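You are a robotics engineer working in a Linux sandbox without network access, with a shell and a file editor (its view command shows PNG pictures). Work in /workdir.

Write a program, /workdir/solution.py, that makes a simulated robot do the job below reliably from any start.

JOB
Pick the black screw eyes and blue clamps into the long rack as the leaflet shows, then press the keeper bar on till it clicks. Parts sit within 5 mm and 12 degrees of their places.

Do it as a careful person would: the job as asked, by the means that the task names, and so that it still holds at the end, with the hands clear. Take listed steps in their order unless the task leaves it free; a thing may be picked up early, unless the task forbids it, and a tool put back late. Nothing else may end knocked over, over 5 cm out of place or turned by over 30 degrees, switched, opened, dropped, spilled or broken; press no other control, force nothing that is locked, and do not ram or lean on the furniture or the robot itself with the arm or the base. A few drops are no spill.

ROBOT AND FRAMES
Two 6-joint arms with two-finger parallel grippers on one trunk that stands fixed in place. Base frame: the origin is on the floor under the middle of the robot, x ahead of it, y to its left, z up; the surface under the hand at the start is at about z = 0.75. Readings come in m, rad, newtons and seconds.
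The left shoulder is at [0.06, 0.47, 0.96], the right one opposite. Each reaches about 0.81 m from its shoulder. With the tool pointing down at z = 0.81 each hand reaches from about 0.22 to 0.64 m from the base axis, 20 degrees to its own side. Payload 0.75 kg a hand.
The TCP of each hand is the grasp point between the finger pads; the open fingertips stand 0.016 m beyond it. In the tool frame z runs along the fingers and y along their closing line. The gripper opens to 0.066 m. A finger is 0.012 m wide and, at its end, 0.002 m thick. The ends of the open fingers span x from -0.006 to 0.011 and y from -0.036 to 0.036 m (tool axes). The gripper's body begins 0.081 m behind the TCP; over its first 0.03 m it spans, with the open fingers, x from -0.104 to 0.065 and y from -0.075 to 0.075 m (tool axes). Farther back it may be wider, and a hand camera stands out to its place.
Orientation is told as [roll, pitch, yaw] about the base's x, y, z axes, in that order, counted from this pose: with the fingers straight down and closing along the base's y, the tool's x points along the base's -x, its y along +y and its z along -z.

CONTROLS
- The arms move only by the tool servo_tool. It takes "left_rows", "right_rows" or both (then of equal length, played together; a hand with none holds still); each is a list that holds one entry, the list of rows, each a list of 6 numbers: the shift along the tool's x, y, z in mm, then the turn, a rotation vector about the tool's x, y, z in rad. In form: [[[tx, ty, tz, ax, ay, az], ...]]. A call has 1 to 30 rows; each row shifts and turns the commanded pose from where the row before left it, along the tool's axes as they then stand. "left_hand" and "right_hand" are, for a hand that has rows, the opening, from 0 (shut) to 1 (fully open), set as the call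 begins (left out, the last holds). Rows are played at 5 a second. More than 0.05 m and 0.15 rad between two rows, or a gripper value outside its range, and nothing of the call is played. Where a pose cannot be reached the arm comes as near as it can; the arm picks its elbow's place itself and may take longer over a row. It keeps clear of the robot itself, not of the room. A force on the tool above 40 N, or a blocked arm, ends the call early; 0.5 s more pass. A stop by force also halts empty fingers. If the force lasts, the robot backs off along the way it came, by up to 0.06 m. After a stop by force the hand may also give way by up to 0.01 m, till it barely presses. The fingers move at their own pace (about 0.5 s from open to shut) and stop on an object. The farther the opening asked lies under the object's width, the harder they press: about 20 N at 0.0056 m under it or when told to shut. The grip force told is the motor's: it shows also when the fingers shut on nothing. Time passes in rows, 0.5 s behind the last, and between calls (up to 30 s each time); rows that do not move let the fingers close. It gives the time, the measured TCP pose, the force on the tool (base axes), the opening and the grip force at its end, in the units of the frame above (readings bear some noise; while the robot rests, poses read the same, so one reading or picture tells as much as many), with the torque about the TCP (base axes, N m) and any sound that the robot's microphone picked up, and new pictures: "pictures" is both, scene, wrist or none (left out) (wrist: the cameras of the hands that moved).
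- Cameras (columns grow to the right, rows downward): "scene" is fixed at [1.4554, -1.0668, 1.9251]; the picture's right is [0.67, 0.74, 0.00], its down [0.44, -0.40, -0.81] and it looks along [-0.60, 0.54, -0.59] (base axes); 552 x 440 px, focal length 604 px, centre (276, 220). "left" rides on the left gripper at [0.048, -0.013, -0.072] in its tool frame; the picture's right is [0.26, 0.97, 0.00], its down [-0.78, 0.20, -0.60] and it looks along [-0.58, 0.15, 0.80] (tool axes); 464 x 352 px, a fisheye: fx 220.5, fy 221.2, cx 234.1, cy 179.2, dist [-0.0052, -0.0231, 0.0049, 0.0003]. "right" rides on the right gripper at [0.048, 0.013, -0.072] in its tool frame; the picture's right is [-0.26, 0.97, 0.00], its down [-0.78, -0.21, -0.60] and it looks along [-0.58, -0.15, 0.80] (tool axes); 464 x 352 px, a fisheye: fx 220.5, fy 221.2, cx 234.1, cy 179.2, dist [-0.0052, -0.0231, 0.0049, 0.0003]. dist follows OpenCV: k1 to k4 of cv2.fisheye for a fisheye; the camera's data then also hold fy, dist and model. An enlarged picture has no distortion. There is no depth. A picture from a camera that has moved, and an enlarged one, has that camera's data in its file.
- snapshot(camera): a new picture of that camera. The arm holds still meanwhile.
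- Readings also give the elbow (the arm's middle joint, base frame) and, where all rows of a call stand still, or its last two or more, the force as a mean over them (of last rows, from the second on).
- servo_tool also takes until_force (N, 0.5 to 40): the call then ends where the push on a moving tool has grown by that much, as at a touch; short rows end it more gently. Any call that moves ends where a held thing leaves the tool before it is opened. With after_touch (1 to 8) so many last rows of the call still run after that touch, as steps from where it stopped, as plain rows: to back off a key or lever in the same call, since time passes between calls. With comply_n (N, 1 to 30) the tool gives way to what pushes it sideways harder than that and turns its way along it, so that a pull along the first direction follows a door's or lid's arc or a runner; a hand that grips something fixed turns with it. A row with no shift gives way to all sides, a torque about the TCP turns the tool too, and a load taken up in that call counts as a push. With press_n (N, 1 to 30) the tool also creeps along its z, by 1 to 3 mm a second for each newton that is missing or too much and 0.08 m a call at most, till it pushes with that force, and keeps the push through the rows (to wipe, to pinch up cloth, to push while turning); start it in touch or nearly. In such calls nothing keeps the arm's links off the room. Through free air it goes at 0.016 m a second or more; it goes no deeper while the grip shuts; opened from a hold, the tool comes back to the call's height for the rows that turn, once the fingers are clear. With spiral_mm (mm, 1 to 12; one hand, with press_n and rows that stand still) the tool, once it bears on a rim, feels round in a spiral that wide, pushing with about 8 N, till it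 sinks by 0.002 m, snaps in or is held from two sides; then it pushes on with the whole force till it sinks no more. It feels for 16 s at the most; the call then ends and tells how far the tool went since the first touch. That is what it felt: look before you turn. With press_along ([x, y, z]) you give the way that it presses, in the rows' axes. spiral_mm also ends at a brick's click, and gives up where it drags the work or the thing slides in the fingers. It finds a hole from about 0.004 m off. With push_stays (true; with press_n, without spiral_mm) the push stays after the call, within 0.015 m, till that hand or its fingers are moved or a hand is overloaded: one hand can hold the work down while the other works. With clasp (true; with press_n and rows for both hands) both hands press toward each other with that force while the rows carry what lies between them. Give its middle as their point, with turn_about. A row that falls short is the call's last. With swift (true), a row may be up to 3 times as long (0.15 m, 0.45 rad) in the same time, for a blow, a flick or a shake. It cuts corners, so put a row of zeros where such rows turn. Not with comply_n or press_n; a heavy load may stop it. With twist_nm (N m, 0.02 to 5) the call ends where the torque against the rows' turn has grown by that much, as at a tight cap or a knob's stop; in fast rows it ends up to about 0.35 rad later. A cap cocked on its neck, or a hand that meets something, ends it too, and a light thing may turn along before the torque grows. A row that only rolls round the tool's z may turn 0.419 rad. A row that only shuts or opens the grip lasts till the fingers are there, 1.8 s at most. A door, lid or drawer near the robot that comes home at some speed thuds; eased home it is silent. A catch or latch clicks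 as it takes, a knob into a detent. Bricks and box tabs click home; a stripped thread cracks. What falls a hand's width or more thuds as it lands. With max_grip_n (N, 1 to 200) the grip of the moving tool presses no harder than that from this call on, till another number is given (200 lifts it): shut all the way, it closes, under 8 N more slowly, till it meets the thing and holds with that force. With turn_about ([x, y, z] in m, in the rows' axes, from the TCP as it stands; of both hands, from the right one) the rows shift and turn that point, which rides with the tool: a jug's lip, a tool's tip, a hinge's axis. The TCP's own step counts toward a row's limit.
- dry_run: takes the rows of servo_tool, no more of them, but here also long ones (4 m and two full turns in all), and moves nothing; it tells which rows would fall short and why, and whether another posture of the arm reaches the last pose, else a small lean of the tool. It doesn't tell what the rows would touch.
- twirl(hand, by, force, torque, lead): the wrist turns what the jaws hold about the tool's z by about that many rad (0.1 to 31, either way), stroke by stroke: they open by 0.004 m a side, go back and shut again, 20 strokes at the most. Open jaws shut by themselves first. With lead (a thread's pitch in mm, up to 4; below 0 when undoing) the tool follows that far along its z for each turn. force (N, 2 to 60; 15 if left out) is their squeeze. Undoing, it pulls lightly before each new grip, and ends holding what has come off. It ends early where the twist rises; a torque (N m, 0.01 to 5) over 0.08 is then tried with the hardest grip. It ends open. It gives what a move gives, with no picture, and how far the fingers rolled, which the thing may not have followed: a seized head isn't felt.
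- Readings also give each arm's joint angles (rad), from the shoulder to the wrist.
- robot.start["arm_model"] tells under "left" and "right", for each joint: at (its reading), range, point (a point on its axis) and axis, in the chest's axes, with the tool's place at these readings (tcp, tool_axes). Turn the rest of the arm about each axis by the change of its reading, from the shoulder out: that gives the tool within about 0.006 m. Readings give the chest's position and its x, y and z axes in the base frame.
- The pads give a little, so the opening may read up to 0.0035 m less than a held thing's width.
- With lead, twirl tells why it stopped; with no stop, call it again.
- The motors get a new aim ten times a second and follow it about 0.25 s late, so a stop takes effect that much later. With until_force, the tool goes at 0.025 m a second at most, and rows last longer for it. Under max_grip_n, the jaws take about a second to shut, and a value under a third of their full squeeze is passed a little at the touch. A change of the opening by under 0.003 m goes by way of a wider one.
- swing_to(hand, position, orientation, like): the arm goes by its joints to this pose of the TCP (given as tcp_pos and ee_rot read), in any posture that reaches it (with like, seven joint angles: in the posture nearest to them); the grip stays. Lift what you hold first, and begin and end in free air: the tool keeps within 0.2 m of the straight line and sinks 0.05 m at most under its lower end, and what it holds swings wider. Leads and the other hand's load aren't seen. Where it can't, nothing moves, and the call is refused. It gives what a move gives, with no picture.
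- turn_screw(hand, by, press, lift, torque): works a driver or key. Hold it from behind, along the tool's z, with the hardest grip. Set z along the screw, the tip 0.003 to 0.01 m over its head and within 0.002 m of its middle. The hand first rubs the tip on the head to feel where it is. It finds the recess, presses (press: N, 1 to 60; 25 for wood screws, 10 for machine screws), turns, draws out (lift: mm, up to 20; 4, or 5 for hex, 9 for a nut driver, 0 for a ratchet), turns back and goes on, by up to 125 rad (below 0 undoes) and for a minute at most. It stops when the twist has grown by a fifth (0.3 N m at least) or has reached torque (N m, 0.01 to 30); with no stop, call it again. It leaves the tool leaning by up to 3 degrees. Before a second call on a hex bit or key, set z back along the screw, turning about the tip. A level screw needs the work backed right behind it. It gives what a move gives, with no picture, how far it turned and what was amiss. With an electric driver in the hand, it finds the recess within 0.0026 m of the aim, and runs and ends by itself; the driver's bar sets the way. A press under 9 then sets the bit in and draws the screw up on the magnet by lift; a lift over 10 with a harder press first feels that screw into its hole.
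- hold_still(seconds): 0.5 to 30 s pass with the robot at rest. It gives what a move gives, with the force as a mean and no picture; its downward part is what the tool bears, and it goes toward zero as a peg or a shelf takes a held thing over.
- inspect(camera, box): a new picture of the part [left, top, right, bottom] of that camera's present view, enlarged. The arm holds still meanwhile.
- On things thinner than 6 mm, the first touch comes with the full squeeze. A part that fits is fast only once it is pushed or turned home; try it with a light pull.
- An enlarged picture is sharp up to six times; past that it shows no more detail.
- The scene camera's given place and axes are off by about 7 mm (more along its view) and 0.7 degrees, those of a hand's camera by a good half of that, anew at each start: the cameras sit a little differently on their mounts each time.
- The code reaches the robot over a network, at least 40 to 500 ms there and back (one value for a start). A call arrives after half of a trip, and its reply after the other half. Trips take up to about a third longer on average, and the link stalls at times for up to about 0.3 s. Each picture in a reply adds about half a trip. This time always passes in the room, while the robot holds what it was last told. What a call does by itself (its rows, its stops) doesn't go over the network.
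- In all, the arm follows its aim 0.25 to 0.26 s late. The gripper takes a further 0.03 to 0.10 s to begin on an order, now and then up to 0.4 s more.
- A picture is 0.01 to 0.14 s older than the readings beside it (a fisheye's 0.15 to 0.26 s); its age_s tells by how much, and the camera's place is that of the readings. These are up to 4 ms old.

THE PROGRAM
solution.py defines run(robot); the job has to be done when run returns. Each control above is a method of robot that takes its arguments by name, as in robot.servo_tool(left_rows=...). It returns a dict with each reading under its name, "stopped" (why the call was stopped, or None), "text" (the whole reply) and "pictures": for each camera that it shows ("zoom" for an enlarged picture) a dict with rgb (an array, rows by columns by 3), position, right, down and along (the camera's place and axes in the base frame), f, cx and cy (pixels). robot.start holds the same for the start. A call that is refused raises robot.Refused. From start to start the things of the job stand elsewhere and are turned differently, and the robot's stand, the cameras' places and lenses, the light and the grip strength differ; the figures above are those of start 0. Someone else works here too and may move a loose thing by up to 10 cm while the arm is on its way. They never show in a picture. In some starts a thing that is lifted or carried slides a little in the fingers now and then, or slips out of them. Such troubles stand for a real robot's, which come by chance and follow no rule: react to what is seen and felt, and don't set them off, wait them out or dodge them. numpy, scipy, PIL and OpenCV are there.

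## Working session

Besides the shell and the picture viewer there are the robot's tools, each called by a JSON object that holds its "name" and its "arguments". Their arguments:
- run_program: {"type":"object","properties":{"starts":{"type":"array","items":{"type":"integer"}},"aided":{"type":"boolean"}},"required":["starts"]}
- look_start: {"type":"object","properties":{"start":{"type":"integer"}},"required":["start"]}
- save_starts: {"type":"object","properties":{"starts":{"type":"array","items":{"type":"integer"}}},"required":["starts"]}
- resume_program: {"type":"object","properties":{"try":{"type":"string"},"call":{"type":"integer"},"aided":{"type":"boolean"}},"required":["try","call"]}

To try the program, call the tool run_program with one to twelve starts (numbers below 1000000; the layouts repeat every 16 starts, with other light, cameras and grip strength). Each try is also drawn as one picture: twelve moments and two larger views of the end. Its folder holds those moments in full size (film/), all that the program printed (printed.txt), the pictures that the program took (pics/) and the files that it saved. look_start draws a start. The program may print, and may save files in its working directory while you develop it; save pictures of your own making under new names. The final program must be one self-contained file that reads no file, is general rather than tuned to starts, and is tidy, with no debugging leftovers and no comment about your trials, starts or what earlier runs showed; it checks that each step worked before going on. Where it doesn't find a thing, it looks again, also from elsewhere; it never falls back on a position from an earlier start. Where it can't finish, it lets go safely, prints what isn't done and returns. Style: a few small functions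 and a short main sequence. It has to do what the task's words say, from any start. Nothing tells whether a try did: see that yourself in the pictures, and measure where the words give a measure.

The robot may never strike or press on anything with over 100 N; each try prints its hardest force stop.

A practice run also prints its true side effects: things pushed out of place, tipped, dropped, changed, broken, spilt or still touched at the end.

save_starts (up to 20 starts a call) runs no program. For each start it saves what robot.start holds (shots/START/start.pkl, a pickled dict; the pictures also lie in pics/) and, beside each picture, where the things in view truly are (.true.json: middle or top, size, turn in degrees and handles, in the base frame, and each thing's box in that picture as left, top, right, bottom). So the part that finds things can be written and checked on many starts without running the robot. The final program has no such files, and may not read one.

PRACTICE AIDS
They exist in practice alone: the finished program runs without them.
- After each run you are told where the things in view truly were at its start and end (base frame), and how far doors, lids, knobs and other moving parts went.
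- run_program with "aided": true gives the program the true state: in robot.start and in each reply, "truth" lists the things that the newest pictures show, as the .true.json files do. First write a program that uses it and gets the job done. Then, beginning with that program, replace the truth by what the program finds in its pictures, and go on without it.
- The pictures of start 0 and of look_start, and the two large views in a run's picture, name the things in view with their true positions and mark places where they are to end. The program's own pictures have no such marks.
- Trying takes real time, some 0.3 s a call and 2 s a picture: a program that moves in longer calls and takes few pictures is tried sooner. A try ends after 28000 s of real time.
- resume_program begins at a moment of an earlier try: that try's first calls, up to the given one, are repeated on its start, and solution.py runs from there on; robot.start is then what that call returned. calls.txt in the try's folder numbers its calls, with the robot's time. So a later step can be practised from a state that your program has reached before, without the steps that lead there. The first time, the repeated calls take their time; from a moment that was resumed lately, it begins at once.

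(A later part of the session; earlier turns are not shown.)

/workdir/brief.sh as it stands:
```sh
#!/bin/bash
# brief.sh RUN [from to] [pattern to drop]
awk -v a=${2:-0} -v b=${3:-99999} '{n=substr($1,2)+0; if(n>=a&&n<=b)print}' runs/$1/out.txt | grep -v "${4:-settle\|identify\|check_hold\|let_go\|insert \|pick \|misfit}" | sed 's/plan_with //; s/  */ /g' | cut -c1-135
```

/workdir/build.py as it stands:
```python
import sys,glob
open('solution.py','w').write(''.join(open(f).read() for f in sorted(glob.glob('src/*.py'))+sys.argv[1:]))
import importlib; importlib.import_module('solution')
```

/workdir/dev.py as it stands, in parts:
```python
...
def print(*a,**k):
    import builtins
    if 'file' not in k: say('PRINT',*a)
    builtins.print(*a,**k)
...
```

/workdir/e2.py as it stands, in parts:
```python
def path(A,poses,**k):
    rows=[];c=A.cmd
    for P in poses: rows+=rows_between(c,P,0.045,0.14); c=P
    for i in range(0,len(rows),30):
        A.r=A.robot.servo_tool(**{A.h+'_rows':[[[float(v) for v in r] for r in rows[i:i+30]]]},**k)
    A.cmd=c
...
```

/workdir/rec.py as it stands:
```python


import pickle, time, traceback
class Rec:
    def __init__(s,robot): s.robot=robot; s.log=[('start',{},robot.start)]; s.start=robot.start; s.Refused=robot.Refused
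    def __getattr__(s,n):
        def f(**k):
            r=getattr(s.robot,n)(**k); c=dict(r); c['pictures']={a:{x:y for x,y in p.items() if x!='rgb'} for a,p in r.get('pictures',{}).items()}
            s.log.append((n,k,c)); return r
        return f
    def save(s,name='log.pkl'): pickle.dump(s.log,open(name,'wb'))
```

View /workdir/tmp/ends.png

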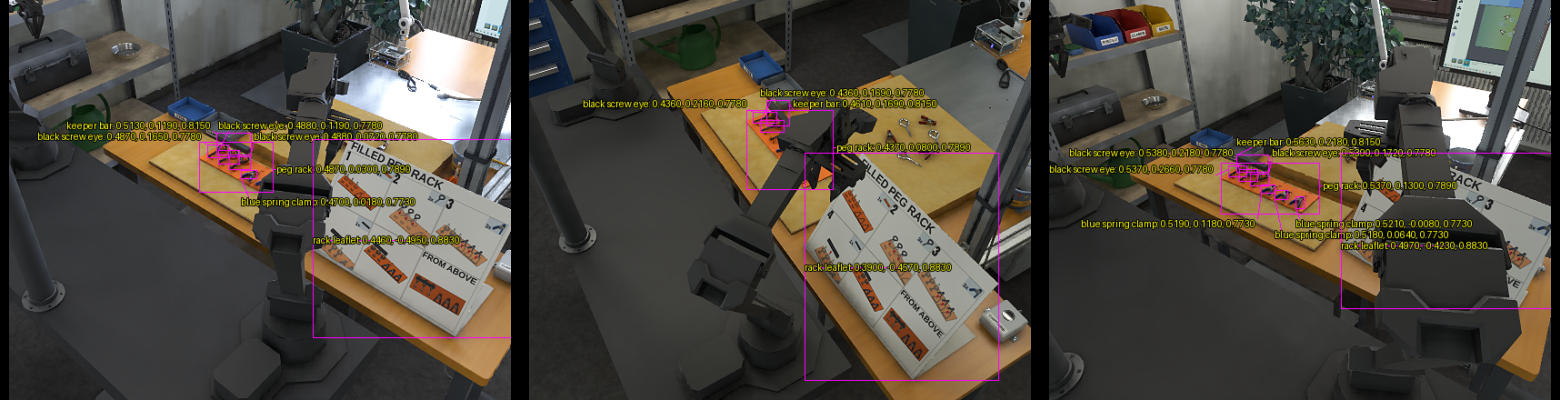

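```bash
cd /workdir && python - <<'E'
from PIL import Image, ImageDraw
sel={102:[373,377,381,385,387],107:[317,321,325,328,330],108:[449,453,455,458,460]}
W=Image.new('RGB',(300*5,240*3))
for r,(k,ns) in enumerate(sel.items()):
    for c,n in enumerate(ns):
        m=Image.open(f'runs/024_start{k}/pics/{n}_zoom.png').convert('RGB'); m.thumbnail((300,240)); ImageDraw.Draw(m).text((3,3),f'{k}/{n}'); W.paste(m,(300*c,240*r))
W.save('tmp/ends2.png')
E
python build.py rec.py dev.py
```

```text
(no output)
```

View /workdir/tmp/ends2.png

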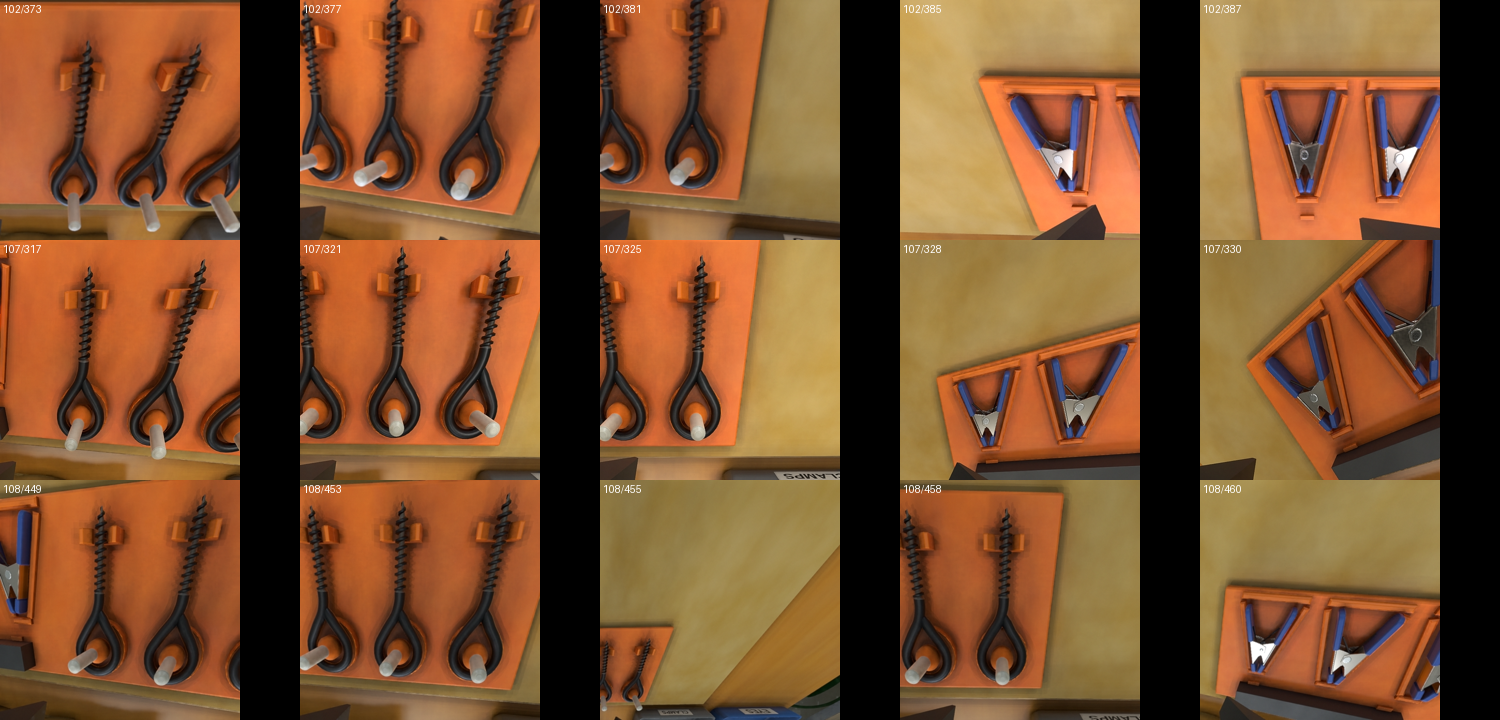

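{"name": "run_program", "arguments": {"starts": [103,108], "aided": true}}

```text
start 103: the program ran to its end; ended at 683 s after 411 calls; force stops 0; side effects: none; picture: runs/025_start103/film.png
truly, at the start (base frame, m): peg rack middle [0.448, -0.074, 0.789], turned -87.0 degrees; black screw eye middle [0.384, 0.273, 0.759], turned 155.0 degrees; black screw eye middle [0.295, 0.161, 0.764], turned -100.0 degrees; black screw eye middle [0.332, -0.089, 0.764], turned 75.0 degrees; blue spring clamp middle [0.342, -0.289, 0.767], turned -79.0 degrees; blue spring clamp middle [0.268, 0.047, 0.768], turned -96.0 degrees; blue spring clamp middle [0.275, -0.138, 0.764], turned -79.0 degrees; keeper bar middle [0.523, -0.133, 0.758], turned -93.0 degrees; clamp lever middle [0.269, 0.05, 0.752], turned to -0.0 degrees (shut 0.0, open 27.0); test pad middle [0.39, -0.02, 0.755], turned -90.0 degrees; clamp lever middle [0.327, -0.293, 0.767], turned to -0.0 degrees (shut 0.0, open 27.0); clamp lever middle [0.262, -0.14, 0.756], turned to -0.0 degrees (shut 0.0, open 27.0); clamp tray middle [0.562, 0.21, 0.766], turned -90.0 degrees; rack leaflet middle [0.399, -0.563, 0.883], turned -92.0 degrees; eye tray middle [0.562, 0.365, 0.766], turned -90.0 degrees; screw eye middle [0.696, -0.267, 0.793], turned -74.0 degrees
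truly, at the end (base frame, m): peg rack middle [0.412, -0.025, 0.789], turned -87.0 degrees; black screw eye middle [0.408, 0.111, 0.778], turned -176.0 degrees; black screw eye middle [0.408, 0.063, 0.778], turned -178.0 degrees; black screw eye middle [0.412, 0.016, 0.778], turned -176.0 degrees; blue spring clamp middle [0.401, -0.148, 0.773], turned 3.0 degrees; blue spring clamp middle [0.397, -0.094, 0.773], turned 3.0 degrees; blue spring clamp middle [0.394, -0.041, 0.773], turned 3.0 degrees; keeper bar middle [0.433, 0.064, 0.815], turned 93.0 degrees; rack leaflet middle [0.399, -0.563, 0.883], turned -92.0 degrees; clamp lever middle [0.403, -0.164, 0.773], turned to -0.0 degrees (shut 0.0, open 27.0)
truly, parts that move: clamp lever turns from 0 (shut) to 27 (open) degrees: -0 at the start, -0 to -0 on the way, -0 at the end; clamp lever turns from 0 (shut) to 27 (open) degrees: -0 at the start, -0 to -0 on the way, -0 at the end; clamp lever turns from 0 (shut) to 27 (open) degrees: -0 at the start, -0 to -0 on the way, -0 at the end; clamp lever turns from 0 (shut) to 27 (open) degrees: -0 at the start, -0 to -0 on the way, -0 at the end; clamp lever turns from 0 (shut) to 27 (open) degrees: -0 at the start, -0 to -0 on the way, -0 at the end; clamp lever turns from 0 (shut) to 27 (open) degrees: -0 at the start, -0 to -0 on the way, -0 at the end; clamp lever turns from 0 (shut) to 27 (open) degrees: -0 at the start, -0 to -0 on the way, -0 at the end; clamp lever turns from 0 (shut) to 27 (open) degrees: -0 at the start, -0 to -0 on the way, -0 at the end
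Setback: the rack is not where it was.
The rack is filled and the keeper bar is on.

start 108: the program ran to its end; ended at 640 s after 384 calls; force stops 0; side effects: none; picture: runs/025_start108/film.png
truly, at the start (base frame, m): peg rack middle [0.538, 0.13, 0.789], turned -90.0 degrees; black screw eye middle [0.414, 0.116, 0.764], turned -21.0 degrees; black screw eye middle [0.391, 0.301, 0.764], turned -98.0 degrees; black screw eye middle [0.488, -0.146, 0.764], turned -176.0 degrees; blue spring clamp middle [0.366, -0.098, 0.752], turned 103.0 degrees; blue spring clamp middle [0.395, 0.394, 0.767], turned 7.0 degrees; blue spring clamp middle [0.513, -0.085, 0.767], turned -101.0 degrees; keeper bar middle [0.575, 0.05, 0.775], turned -90.0 degrees; clamp lever middle [0.365, -0.093, 0.767], turned to -0.0 degrees (shut 0.0, open 27.0); clamp lever middle [0.498, -0.083, 0.767], turned to -0.0 degrees (shut 0.0, open 27.0); clamp lever middle [0.398, 0.378, 0.767], turned to -0.0 degrees (shut 0.0, open 27.0); test pad middle [0.49, 0.13, 0.755], turned -90.0 degrees; rack leaflet middle [0.497, -0.423, 0.883], turned -99.0 degrees; clamp tray middle [0.662, 0.36, 0.766], turned -90.0 degrees
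truly, at the end (base frame, m): peg rack middle [0.539, 0.13, 0.789], turned -90.0 degrees; black screw eye middle [0.539, 0.172, 0.778], turned 179.0 degrees; black screw eye middle [0.539, 0.219, 0.778], turned 179.0 degrees; black screw eye middle [0.54, 0.266, 0.778], turned 179.0 degrees; blue spring clamp middle [0.521, 0.01, 0.773], turned 0.0 degrees; blue spring clamp middle [0.522, 0.117, 0.773], turned 0.0 degrees; blue spring clamp middle [0.523, 0.063, 0.773], turned 0.0 degrees; keeper bar middle [0.565, 0.218, 0.815], turned -90.0 degrees; rack leaflet middle [0.497, -0.423, 0.883], turned -99.0 degrees
truly, parts that move: clamp lever turns from 0 (shut) to 27 (open) degrees: -0 at the start, -0 to -0 on the way, -0 at the end; clamp lever turns from 0 (shut) to 27 (open) degrees: -0 at the start, -0 to -0 on the way, -0 at the end; clamp lever turns from 0 (shut) to 27 (open) degrees: -0 at the start, -0 to -0 on the way, -0 at the end; clamp lever turns from 0 (shut) to 27 (open) degrees: -0 at the start, -0 to -0 on the way, -0 at the end; clamp lever turns from 0 (shut) to 27 (open) degrees: -0 at the start, -0 to -0 on the way, -0 at the end; clamp lever turns from 0 (shut) to 27 (open) degrees: -0 at the start, -0 to -0 on the way, -0 at the end; clamp lever turns from 0 (shut) to 27 (open) degrees: -0 at the start, -0 to -0 on the way, -0 at the end; clamp lever turns from 0 (shut) to 27 (open) degrees: -0 at the start, -0 to -0 on the way, -0 at the end
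The rack is filled and the keeper bar is on.
```

```bash
cd /workdir && ./brief.sh 025_start103 0 9999 | head -150; cat tru.py | head -30; cat rep.py
```

```text
[6] learn L 50 True n612 s0.92 [-3. -8.9 -6.7]
[6] find_rack <435.3 -79.4 767.0|2.0 0.0 0.0>n296 s0.47 
[10] learn L 5 True n464 s0.70 [-0.1 4.2 0.4]
[17] learn R 48 True n488 s0.75 [-10. -10.3 -1.3]
[19] find_furniture leaflet<392.7 -564.1 752.0|-2.1 0.0 0.0> pad<379.4 -26.1 740.0|-0.5 0.0 0.0> foam<723.0 -208.5 760.0|-0.7 0.0 0.0> 
[19] calibrate R
[21] learn R 5 True n529 s0.81 [-2.1 2.1 -0.5]
[22] learn R 6 True n56 s0.85 [-2.4 1.7 -2.4]
[27] learn R 2 False n36 s0.07 [0. 0. 0.]
[27] calibrate FAILED the rack is not where it was
[27] PRINT Setback: the rack is not where it was.
[27] free_hands
[33] find_rack <407.7 -26.3 767.0|3.5 0.0 0.0>n627 s0.95 
[33] calibrate R
[46] calibrate L
[51] learn L 7 True n58 s0.89 [-2.8 -4.2 1.7]
[60] survey
[89] find_furniture leaflet<397.4 -560.6 752.0|-1.3 0.0 0.0> pad<385.3 -20.3 740.0|0.0 0.0 0.0> foam<734.2 -198.2 760.0|0.6 0.0 0.0> 
[89] transfer eye<320.3 -112.6 760.8|-105.4 -0.0 0.0>
[93] examine R seated=False <-90.0 -83.4 -3.3|-107.2 0.0 -0.0> 
[93] plan 2.0 L grip<-35.0 0.0 -1.8|-0.0 -10.0 -0.0> to<431.6 18.8 777.8|3.2 0.0 0.0> 
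[93] plan 1.5 R grip<-35.0 0.0 -1.8|-0.0 -10.0 -0.0> to<431.6 18.8 777.8|3.2 0.0 0.0> 
[102] plan 0.3 R grip<-35.0 0.0 -1.8|-0.0 -10.0 -0.0> to<431.7 18.6 777.8|3.1 0.0 0.0> 
[120] examine R seated=True <26.7 40.6 11.6|2.1 -0.0 0.0> 
[120] transfer eye<294.0 186.4 761.0|80.3 -0.0 0.0>
[125] examine L seated=False <-100.0 215.9 -4.4|77.7 0.0 0.0> 
[125] plan 0.0 L grip<-35.0 0.0 -2.7|0.0 0.0 -0.0> to<427.8 64.6 777.8|3.1 0.0 0.0> 
[125] plan 7.7 R grip<-35.0 0.0 -1.0|-0.0 -20.0 -0.0> to<310.3 -94.9 763.9|-90.0 0.0 0.0> 
[133] plan 0.0 L grip<-35.0 0.0 -2.7|0.0 0.0 -0.0> to<429.2 64.4 777.8|3.1 0.0 0.0> 
[151] examine L seated=True <25.7 87.5 11.6|-0.6 0.0 0.0> 
[151] transfer eye<400.5 264.0 761.1|-24.3 -8.2 -17.2>
[155] examine L seated=False <10.5 288.1 -3.3|-27.4 -8.4 -20.6> 
[155] plan 1.4 L grip<-35.0 0.4 -2.7|0.0 0.0 9.0> to<425.3 111.7 777.8|3.2 0.0 0.0> 
[155] plan inf 
[165] plan 0.3 L grip<-35.0 0.4 -2.7|0.0 0.0 9.0> to<426.3 111.8 777.8|3.2 0.0 0.0> 
[181] examine L seated=True <27.5 136.3 11.1|1.5 0.0 -0.0> 
[181] transfer clamp<262.6 -136.9 763.6|-79.6 8.0 28.5>
[186] examine R seated=False <-149.4 -106.5 -7.1|-82.1 9.1 26.8> 
[186] plan 11.0 L grip<-17.4 12.9 2.8|-3.7 -28.0 -22.8> to<391.0 -47.0 773.0|3.2 0.0 0.0> 
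[186] plan 5.6 R grip<-17.6 12.4 1.3|-11.4 -9.4 -20.3> to<391.0 -47.0 773.0|3.2 0.0 0.0> 
[194] plan 0.3 R grip<-17.6 12.4 1.3|-11.4 -9.4 -20.3> to<391.2 -46.7 773.0|3.2 0.0 0.0> 
[209] examine R seated=True <-17.3 -24.2 5.3|0.0 0.0 0.0> 
[209] transfer clamp<263.1 49.1 764.7|-95.8 9.6 85.8>
[215] examine L seated=False <-138.5 81.9 -8.3|-99.2 15.8 91.0> 
[215] plan 15.4 L grip<-2.6 1.3 0.0|-165.1 0.0 90.0> to<312.4 -200.3 771.8|-11.2 9.9 41.0> 
[215] plan 15.4 R grip<-2.6 1.3 0.0|-165.1 0.0 90.0> to<312.4 -230.3 771.8|-11.2 9.9 41.0> 
[223] plan 15.4 L grip<-2.6 1.3 0.0|-165.1 0.0 90.0> to<312.1 -229.2 771.8|18.8 9.9 41.0> 
[223] set_down L <312.1 -229.2 771.8|18.8 9.9 41.0>
[236] examine L seated=False <-109.1 -193.0 -0.2|13.1 0.0 0.0> 
[236] transfer clamp<308.2 -223.5 766.8|16.3 0.0 0.0>
[242] examine R seated=False <-108.2 -193.2 -0.5|13.3 0.0 0.0> 
[242] plan inf 
[242] plan 0.0 R grip<-17.4 -13.0 0.3|14.9 0.0 -0.0> to<393.2 -101.5 773.0|3.2 0.0 0.0> 
[250] plan 0.0 R grip<-17.4 -13.0 0.3|14.9 0.0 -0.0> to<393.2 -101.5 773.0|3.2 0.0 0.0> 
[266] examine R seated=True <-19.0 -77.4 5.6|-0.0 0.0 -0.0> 
[266] transfer clamp<327.8 -290.6 765.1|-79.4 0.0 0.0>
[270] examine R seated=False <-90.8 -261.6 -0.3|-82.2 0.0 0.0> 
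[270] plan inf 
[270] plan 0.0 R grip<-17.4 -13.0 0.3|14.9 0.0 -0.0> to<396.3 -155.5 773.0|3.2 0.0 0.0> 
[279] plan 0.0 R grip<-17.4 -13.0 0.3|14.9 0.0 -0.0> to<396.3 -155.5 773.0|3.2 0.0 0.0> 
[294] examine R seated=True <-17.3 -130.9 5.1|0.4 0.0 -0.0> 
[300] examine L seated=True <-17.9 -24.3 6.1|-0.0 0.0 -0.0> 
[306] examine R seated=True <-18.5 -77.3 4.8|-0.0 0.0 0.0> 
[310] examine R seated=True <-17.4 -130.8 5.5|0.5 0.0 -0.0> 
[316] examine L seated=True <26.1 87.4 11.2|-0.6 0.0 0.0> 
[320] examine L seated=True <26.8 40.6 11.6|1.9 0.0 0.0> 
[324] examine L seated=True <27.5 136.0 10.6|0.5 0.0 0.0> 
[324] transfer bar<516.7 -132.6 757.3|-92.7 0.0 0.1>
[330] examine R seated=False <105.0 -113.6 -10.4|84.5 -0.0 0.0> 
[330] plan 1545.5 L grip<54.0 -1.9 -0.2|-13.2 27.2 -27.2> to<310.3 -50.3 769.0|90.0 0.0 0.0> 
[330] plan 10.6 R grip<-54.0 -1.9 -2.7|180.0 0.0 16.0> to<310.3 -50.3 769.0|90.0 0.0 0.0> 
[339] plan 4.0 R grip<-54.0 -1.9 -2.7|180.0 0.0 16.0> to<310.3 -50.3 769.0|90.0 0.0 0.0> 
[339] set_down R <310.3 -50.3 769.0|90.0 0.0 0.0>
[351] examine R seated=False <-95.1 -20.9 1.6|86.6 -0.0 0.0> 
[357] examine L seated=True <-17.9 -24.3 5.9|-0.0 0.0 -0.0> 
[363] examine R seated=True <-19.2 -77.3 5.3|-0.0 0.0 0.0> 
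[367] examine R seated=True <-16.8 -131.3 5.3|0.5 0.0 -0.0> 
[373] examine L seated=True <25.6 87.4 11.3|-1.7 0.1 0.0> 
[377] examine L seated=True <26.6 40.2 11.5|2.0 0.0 0.0> 
[381] examine L seated=True <27.5 135.9 10.9|0.2 0.0 0.0> 
[381] transfer bar<313.0 -50.1 768.6|89.7 -0.0 0.0>
[385] examine L seated=False <-95.1 -20.6 1.4|-93.4 0.0 -0.0> 
[385] plan 0.0 L grip<8.0 0.0 -4.0|0.0 0.0 -0.0> to<428.3 66.1 815.0|93.1 0.0 0.0> 
[385] plan 4.0 R grip<-8.0 0.0 -4.0|180.0 0.0 -0.0> to<310.3 -50.3 769.0|90.0 0.0 0.0> 
[395] plan 0.0 L grip<8.0 0.0 -4.0|0.0 0.0 -0.0> to<428.3 66.2 815.0|93.2 0.0 0.0> 
[404] press_home True x1 
[407] free_hands
[411] PRINT The rack is filled and the keeper bar is on.
import pickle,sys
log=pickle.load(open(f'runs/{sys.argv[1]}/log.pkl','rb')); last={}
for i,(n,k,r) in enumerate(log):
    for t in r.get('truth') or []:
        if t['name']==sys.argv[2]:
            v=([round(1000*c) for c in t['centre']],t.get('yaw'),t.get('tilt'))
            if str(v) not in last and int(sys.argv[3])<=i<=int(sys.argv[4]): print(i,*v,end=' | ')
            last[str(v)]=1
print()
exec(open("/workdir/off.py").read())
class Replay:
    replay=True
    class Refused(Exception): pass
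    def __init__(s,run): s.all=load(run); s.start=s.all[0][2]; s.log=[s.all[0]]
    def __getattr__(s,n):
        def f(**k):
            if len(s.log)>=min(len(s.all),STOP[0]): raise EOFError
            c=s.all[len(s.log)]
            if c[0]!=n:
                if n=='inspect':
                    while s.all[len(s.log)][0]!='inspect':
                        c=s.all[len(s.log)]; s.log.append(c)
                        for a in cell.arms:
                            if a.side+'_rows' in c[1]: a.reply=c[2]
                    c=s.all[len(s.log)]
                else: return next(x[2] for x in s.log[::-1] if x[0]=='servo_tool')
            s.log.append(c); return c[2]
        return f
STOP=[10**9]
exec(open('/workdir/rec.py').read()); exec(open('/workdir/dev.py').read())
```

```bash
cd /workdir && python - <<'E'
from PIL import Image, ImageDraw
import glob,os
fs=sorted(glob.glob('runs/024_start103/pics/*_zoom.png'))[-24:]
W=Image.new('RGB',(260*6,230*4))
for i,f in enumerate(fs):
    m=Image.open(f).convert('RGB'); m.thumbnail((260,230)); ImageDraw.Draw(m).text((3,3),os.path.basename(f)); W.paste(m,(260*(i%6),230*(i//6)))
W.save('tmp/f103.png')
E
```

```text
(no output)
```

View /workdir/tmp/f103.png

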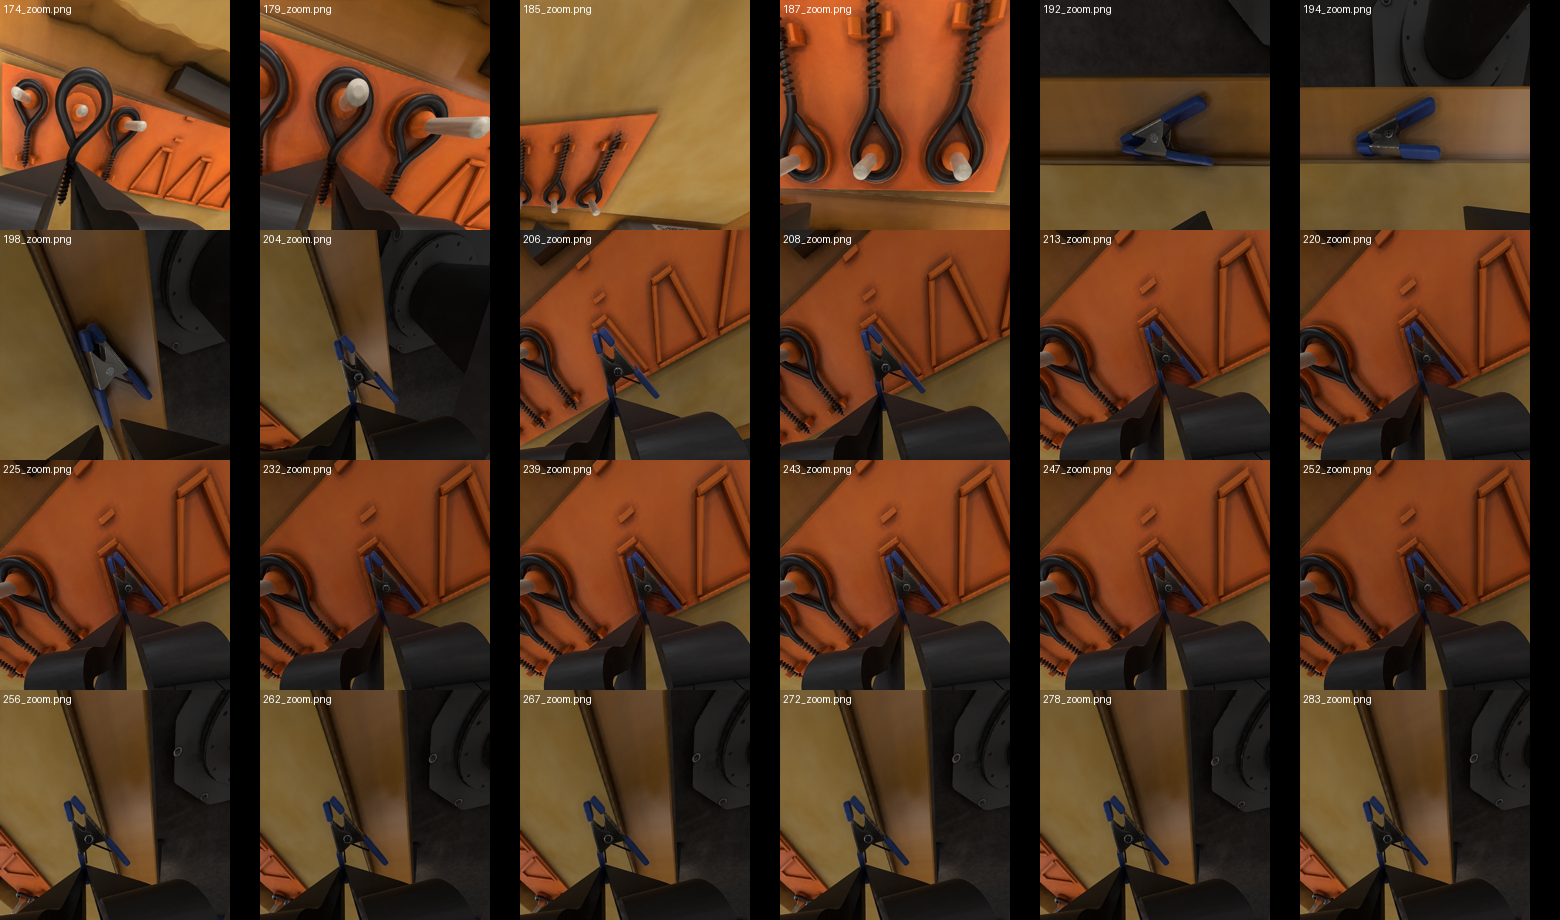

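```bash
cd /workdir && cat runs/024_start103/pics/213_zoom.json; cat off.py; cat vw.py | head -40; cat > solution.py <<'E'
def run(robot):
    print(robot.start["text"])
    r = robot.snapshot(camera="right")
    for t in r["truth"]:
        if "clamp" in t["name"] or "rack" in t["name"]:
            print({k: v for k, v in t.items() if k in ("name", "centre", "yaw", "tilt", "size")})
E
```

```text
{"position": [0.4523, -0.1078, 0.8661], "right": [-0.4887, -0.8717, -0.0359], "down": [-0.7163, 0.3773, 0.5869], "along": [-0.4981, 0.3126, -0.8089], "f": 245.9, "cx": 238.6, "cy": 359.2, "age_s": 0.202}import glob,pickle,sys,os
for f in sorted(glob.glob(os.environ.get('SRC','/workdir/src')+'/*.py')): exec(compile(open(f).read(),f,'exec'))
np.set_printoptions(suppress=True,linewidth=220,precision=2)
def load(run):
    d=glob.glob(f'/workdir/runs/{run}')[0]; log=pickle.load(open(d+'/log.pkl','rb'))
    fs=iter(sorted(glob.glob(d+'/pics/*_zoom.png'),key=lambda f:int(f.split('/')[-1].split('_')[0])))
    for n,k,r in log:
        if n=='inspect':
            f=next(fs); r['pictures']['zoom']['rgb']=cv2.imread(f)[...,::-1]; r['file']=f
    return log
def draw(view,items,sc=1.0,text=''):
    im=cv2.resize(np.clip(view.rgb[...,::-1]*(0.6+0.6*view.clear[...,None]),0,255).astype(np.uint8),None,fx=sc,fy=sc,interpolation=cv2.INTER_CUBIC)
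    for model,T in items:
        P,N,kind=outline(model,T,view); e=find_edges(model,T,view,1.5)
        for u,g in zip(view.project(P) if len(P) else [],np.abs(e[:,6])<np.hypot(e[:,7],0.35)):
            cv2.circle(im,tuple(np.round(((u+0.5)*sc-0.5)*16).astype(int).tolist()),12,(0,255,0) if g else (255,0,255),-1,cv2.LINE_AA,4)
    cv2.putText(im,str(text),(3,14),0,0.5,(255,255,255),1)
    return im
def sheet(ims,cols,out='/workdir/tmp/a.png'):
    ims=list(ims)+[ims[0]*0]*(-len(ims)%cols); cv2.imwrite(out,np.vstack([np.hstack(ims[i:i+cols]) for i in range(0,len(ims),cols)]))
def show(T): return np.r_[T[:3,3],Rotation.from_matrix(T[:3,:3]).as_euler('ZYX',degrees=True)].round(1)
exec(open('/workdir/off.py').read())
_c={}
def getview(run,call):
    if run not in _c: _c[run]=load(run),pickle.load(open(f'/workdir/tmp/views_{run}.pkl','rb'))
    log,V=_c[run]; d=V[call]; v=View(log[call][2]['pictures']['zoom'],d['pose']); v.clear=d['clear'].astype(np.float32); v.d=d; v.shows_rack=d['shows']; v.truth=log[call][2].get('truth'); return v
def calls(run):
    if run not in _c: _c[run]=load(run),pickle.load(open(f'/workdir/tmp/views_{run}.pkl','rb'))
    return sorted(_c[run][1])
def crop(view,items,centre,half,out=460,text=''):
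    u=view.project(centre)[0]; s=half*view.focal/apply(inv(view.pose),centre)[0,2]; sc=out/2/s
    im=draw(view,items,sc); u=((u+.5)*sc).astype(int); im=cv2.copyMakeBorder(im,out,out,out,out,0)[u[1]+out//2:u[1]+out//2+out,u[0]+out//2:u[0]+out//2+out].copy()
    cv2.putText(im,str(text),(3,14),0,0.5,(255,255,255),1); return im
```

{"name": "resume_program", "arguments": {"try": "024_start103", "call": 217, "aided": true}}

```text
start 103: the program ran to its end; ended at 322 s after 1 calls; force stops 0; side effects: test clamp is still touched; picture: runs/026_start103/film.png
truly, at the start (base frame, m): peg rack middle [0.448, -0.074, 0.789], turned -87.0 degrees; black screw eye middle [0.384, 0.273, 0.759], turned 155.0 degrees; black screw eye middle [0.295, 0.161, 0.764], turned -100.0 degrees; black screw eye middle [0.332, -0.089, 0.764], turned 75.0 degrees; blue spring clamp middle [0.342, -0.289, 0.767], turned -79.0 degrees; blue spring clamp middle [0.268, 0.047, 0.768], turned -96.0 degrees; blue spring clamp middle [0.275, -0.138, 0.764], turned -79.0 degrees; keeper bar middle [0.523, -0.133, 0.758], turned -93.0 degrees; clamp lever middle [0.269, 0.05, 0.752], turned to -0.0 degrees (shut 0.0, open 27.0); test pad middle [0.39, -0.02, 0.755], turned -90.0 degrees; clamp lever middle [0.327, -0.293, 0.767], turned to -0.0 degrees (shut 0.0, open 27.0); clamp lever middle [0.262, -0.14, 0.756], turned to -0.0 degrees (shut 0.0, open 27.0); clamp tray middle [0.562, 0.21, 0.766], turned -90.0 degrees; rack leaflet middle [0.399, -0.563, 0.883], turned -92.0 degrees; eye tray middle [0.562, 0.365, 0.766], turned -90.0 degrees; screw eye middle [0.696, -0.267, 0.793], turned -74.0 degrees
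truly, at the end (base frame, m): peg rack middle [0.448, -0.074, 0.789], turned -87.0 degrees; black screw eye middle [0.444, 0.015, 0.778], turned -178.0 degrees; black screw eye middle [0.443, 0.061, 0.778], turned -179.0 degrees; black screw eye middle [0.447, -0.033, 0.778], turned -178.0 degrees; blue spring clamp middle [0.342, -0.289, 0.767], turned -79.0 degrees; blue spring clamp middle [0.268, 0.047, 0.768], turned -96.0 degrees; blue spring clamp middle [0.431, -0.089, 0.774], turned 3.0 degrees; keeper bar middle [0.523, -0.133, 0.758], turned -93.0 degrees; clamp lever middle [0.433, -0.105, 0.775], turned to -0.0 degrees (shut 0.0, open 27.0); test pad middle [0.39, -0.02, 0.755], turned -90.0 degrees; clamp lever middle [0.269, 0.05, 0.752], turned to -0.0 degrees (shut 0.0, open 27.0); clamp lever middle [0.327, -0.292, 0.767], turned to -0.0 degrees (shut 0.0, open 27.0); spring clamp middle [0.697, -0.16, 0.796], turned 60.0 degrees; clamp lever middle [0.712, -0.167, 0.796], turned to -0.0 degrees (shut 0.0, open 27.0); screw eye middle [0.696, -0.267, 0.793], turned -74.0 degrees; clamp tray middle [0.562, 0.21, 0.766], turned -90.0 degrees
truly, parts that move: clamp lever turns from 0 (shut) to 27 (open) degrees: -0 at the start, -0 to -0 on the way, -0 at the end; clamp lever turns from 0 (shut) to 27 (open) degrees: -0 at the start, -0 to -0 on the way, -0 at the end; clamp lever turns from 0 (shut) to 27 (open) degrees: -0 at the start, -0 to -0 on the way, -0 at the end; clamp lever turns from 0 (shut) to 27 (open) degrees: -0 at the start, -0 to -0 on the way, -0 at the end; clamp lever turns from 0 (shut) to 27 (open) degrees: -0 at the start, -0 to -0 on the way, -0 at the end; clamp lever turns from 0 (shut) to 27 (open) degrees: -0 at the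 start, -0 to -0 on the way, -0 at the end; clamp lever turns from 0 (shut) to 27 (open) degrees: -0 at the start, -0 to -0 on the way, -0 at the end; clamp lever turns from 0 (shut) to 27 (open) degrees: -0 at the start, -0 to -0 on the way, -0 at the end
time: 322.0
left_tcp_pos: [0.2484, 0.6163, 1.1246]
left_ee_rot: [0.007, -0.058, -0.269]
left_contact_force: [-0.2, 0.2, -0.3]
left_wrist_torque: [-0.01, 0.01, 0.04]
left_gripper_width: 0.0449
left_grasp_force: 0.1
left_joint angles: [-0.696, -0.401, 0.0, 1.754, 0.044, 1.749, -0.958]
left_elbow: [0.0112, 0.4323, 1.257]
right_tcp_pos: [0.4091, -0.0825, 0.7921]
right_ee_rot: [-0.035, 0.019, 2.889]
right_contact_force: [-8.6, -8.9, 7.8]
right_wrist_torque: [-0.09, 0.11, -0.07]
right_gripper_width: 0.0022
right_grasp_force: 33.1
right_joint angles: [0.838, 0.763, 0.0, 1.309, -0.002, 1.031, -2.051]
right_elbow: [0.2264, -0.2857, 1.1364]
right joints allow a turn about the tool's z of: [5.061, -0.873]
chest position: [-0.0002, -0.0, 0.9599]
chest axes: [[1.0, 0.0, 0.0001], [0.0, 1.0, 0.0], [-0.0001, 0.0, 1.0]]
{'name': 'peg rack', 'centre': [0.448, -0.074, 0.789], 'size': [0.33, 0.1, 0.056], 'yaw': -87.0, 'tilt': 0}
{'name': 'blue spring clamp', 'centre': [0.342, -0.289, 0.767], 'size': [0.051, 0.017, 0.012], 'yaw': -79.0, 'tilt': 0}
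{'name': 'blue spring clamp', 'centre': [0.268, 0.047, 0.768], 'size': [0.051, 0.017, 0.012], 'yaw': -96.0, 'tilt': 90}
{'name': 'blue spring clamp', 'centre': [0.431, -0.089, 0.774], 'size': [0.051, 0.017, 0.012], 'yaw': 3.0, 'tilt': 4}
{'name': 'clamp lever', 'centre': [0.433, -0.105, 0.775]}
{'name': 'clamp lever', 'centre': [0.269, 0.05, 0.752]}
{'name': 'clamp lever', 'centre': [0.327, -0.292, 0.767]}
{'name': 'clamp tray', 'centre': [0.562, 0.21, 0.766], 'size': [0.14, 0.1, 0.032], 'yaw': -90.0, 'tilt': 0}
```

{"name": "resume_program", "arguments": {"try": "024_start103", "call": 223, "aided": true}}

```text
start 103: the program ran to its end; ended at 334 s after 1 calls; force stops 0; side effects: test clamp is still touched; picture: runs/027_start103/film.png
truly, at the start (base frame, m): peg rack middle [0.448, -0.074, 0.789], turned -87.0 degrees; black screw eye middle [0.384, 0.273, 0.759], turned 155.0 degrees; black screw eye middle [0.295, 0.161, 0.764], turned -100.0 degrees; black screw eye middle [0.332, -0.089, 0.764], turned 75.0 degrees; blue spring clamp middle [0.342, -0.289, 0.767], turned -79.0 degrees; blue spring clamp middle [0.268, 0.047, 0.768], turned -96.0 degrees; blue spring clamp middle [0.275, -0.138, 0.764], turned -79.0 degrees; keeper bar middle [0.523, -0.133, 0.758], turned -93.0 degrees; clamp lever middle [0.269, 0.05, 0.752], turned to -0.0 degrees (shut 0.0, open 27.0); test pad middle [0.39, -0.02, 0.755], turned -90.0 degrees; clamp lever middle [0.327, -0.293, 0.767], turned to -0.0 degrees (shut 0.0, open 27.0); clamp lever middle [0.262, -0.14, 0.756], turned to -0.0 degrees (shut 0.0, open 27.0); clamp tray middle [0.562, 0.21, 0.766], turned -90.0 degrees; rack leaflet middle [0.399, -0.563, 0.883], turned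 -92.0 degrees; eye tray middle [0.562, 0.365, 0.766], turned -90.0 degrees; screw eye middle [0.696, -0.267, 0.793], turned -74.0 degrees
truly, at the end (base frame, m): peg rack middle [0.447, -0.074, 0.789], turned -87.0 degrees; black screw eye middle [0.447, -0.033, 0.778], turned -178.0 degrees; blue spring clamp middle [0.342, -0.289, 0.767], turned -79.0 degrees; blue spring clamp middle [0.268, 0.047, 0.768], turned -96.0 degrees; blue spring clamp middle [0.276, -0.137, 0.783], turned -80.0 degrees; keeper bar middle [0.523, -0.133, 0.758], turned -93.0 degrees; clamp lever middle [0.262, -0.139, 0.776], turned to -0.0 degrees (shut 0.0, open 27.0); test pad middle [0.39, -0.02, 0.755], turned -90.0 degrees; clamp lever middle [0.269, 0.05, 0.752], turned to -0.0 degrees (shut 0.0, open 27.0); spring clamp middle [0.697, -0.16, 0.796], turned 60.0 degrees; clamp tray middle [0.562, 0.21, 0.766], turned -90.0 degrees; screw eye middle [0.696, -0.267, 0.793], turned -74.0 degrees; clamp lever middle [0.712, -0.167, 0.796], turned to -0.0 degrees (shut 0.0, open 27.0)
truly, parts that move: clamp lever turns from 0 (shut) to 27 (open) degrees: -0 at the start, -0 to -0 on the way, -0 at the end; clamp lever turns from 0 (shut) to 27 (open) degrees: -0 at the start, -0 to -0 on the way, -0 at the end; clamp lever turns from 0 (shut) to 27 (open) degrees: -0 at the start, -0 to -0 on the way, -0 at the end; clamp lever turns from 0 (shut) to 27 (open) degrees: -0 at the start, -0 to -0 on the way, -0 at the end; clamp lever turns from 0 (shut) to 27 (open) degrees: -0 at the start, -0 to -0 on the way, -0 at the end; clamp lever turns from 0 (shut) to 27 (open) degrees: -0 at the start, -0 to -0 on the way, -0 at the end; clamp lever turns from 0 (shut) to 27 (open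) degrees: -0 at the start, -0 to -0 on the way, -0 at the end; clamp lever turns from 0 (shut) to 27 (open) degrees: -0 at the start, -0 to -0 on the way, -0 at the end
time: 333.4
left_tcp_pos: [0.2497, 0.6169, 1.1246]
left_ee_rot: [0.009, -0.058, -0.27]
left_contact_force: [-3.1, -0.8, -1.9]
left_wrist_torque: [-0.06, 0.06, -0.05]
left_gripper_width: 0.0449
left_grasp_force: 0.1
left_joint angles: [-0.695, -0.398, 0.0, 1.752, 0.044, 1.747, -0.956]
left_elbow: [0.0122, 0.4333, 1.258]
right_tcp_pos: [0.2657, -0.121, 0.8026]
right_ee_rot: [-0.405, -0.253, 1.471]
right_contact_force: [-0.4, 1.6, 4.0]
right_wrist_torque: [-0.12, -0.01, -0.06]
right_gripper_width: 0.0022
right_grasp_force: 33.1
right_joint angles: [1.194, 0.344, 0.0, 2.166, -0.881, 0.421, 0.552]
right_elbow: [0.1164, -0.3257, 1.2224]
right hand out of reach, approached as far as the arm can: row 9 (row 9: the arm would meet the robot's body; short by 0.005 m and 0.0 rad)
right joints allow a turn about the tool's z of: [2.269, 0.0]
chest position: [-0.0001, -0.0, 0.9599]
chest axes: [[1.0, 0.0, 0.0], [0.0, 1.0, 0.0], [0.0, 0.0, 1.0]]
{'name': 'peg rack', 'centre': [0.447, -0.074, 0.789], 'size': [0.33, 0.1, 0.056], 'yaw': -87.0, 'tilt': 0}
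{'name': 'blue spring clamp', 'centre': [0.342, -0.289, 0.767], 'size': [0.051, 0.017, 0.012], 'yaw': -79.0, 'tilt': 0}
{'name': 'blue spring clamp', 'centre': [0.268, 0.047, 0.768], 'size': [0.051, 0.017, 0.012], 'yaw': -96.0, 'tilt': 90}
{'name': 'blue spring clamp', 'centre': [0.276, -0.137, 0.783], 'size': [0.051, 0.017, 0.012], 'yaw': -80.0, 'tilt': 27}
{'name': 'clamp lever', 'centre': [0.262, -0.139, 0.776]}
{'name': 'clamp lever', 'centre': [0.269, 0.05, 0.752]}
{'name': 'clamp lever', 'centre': [0.327, -0.292, 0.767]}
{'name': 'spring clamp', 'centre': [0.697, -0.16, 0.796], 'size': [0.051, 0.017, 0.012], 'yaw': 60.0, 'tilt': 0}
{'name': 'clamp tray', 'centre': [0.562, 0.21, 0.766], 'size': [0.14, 0.1, 0.032], 'yaw': -90.0, 'tilt': 0}
{'name': 'clamp lever', 'centre': [0.712, -0.167, 0.796]}
```

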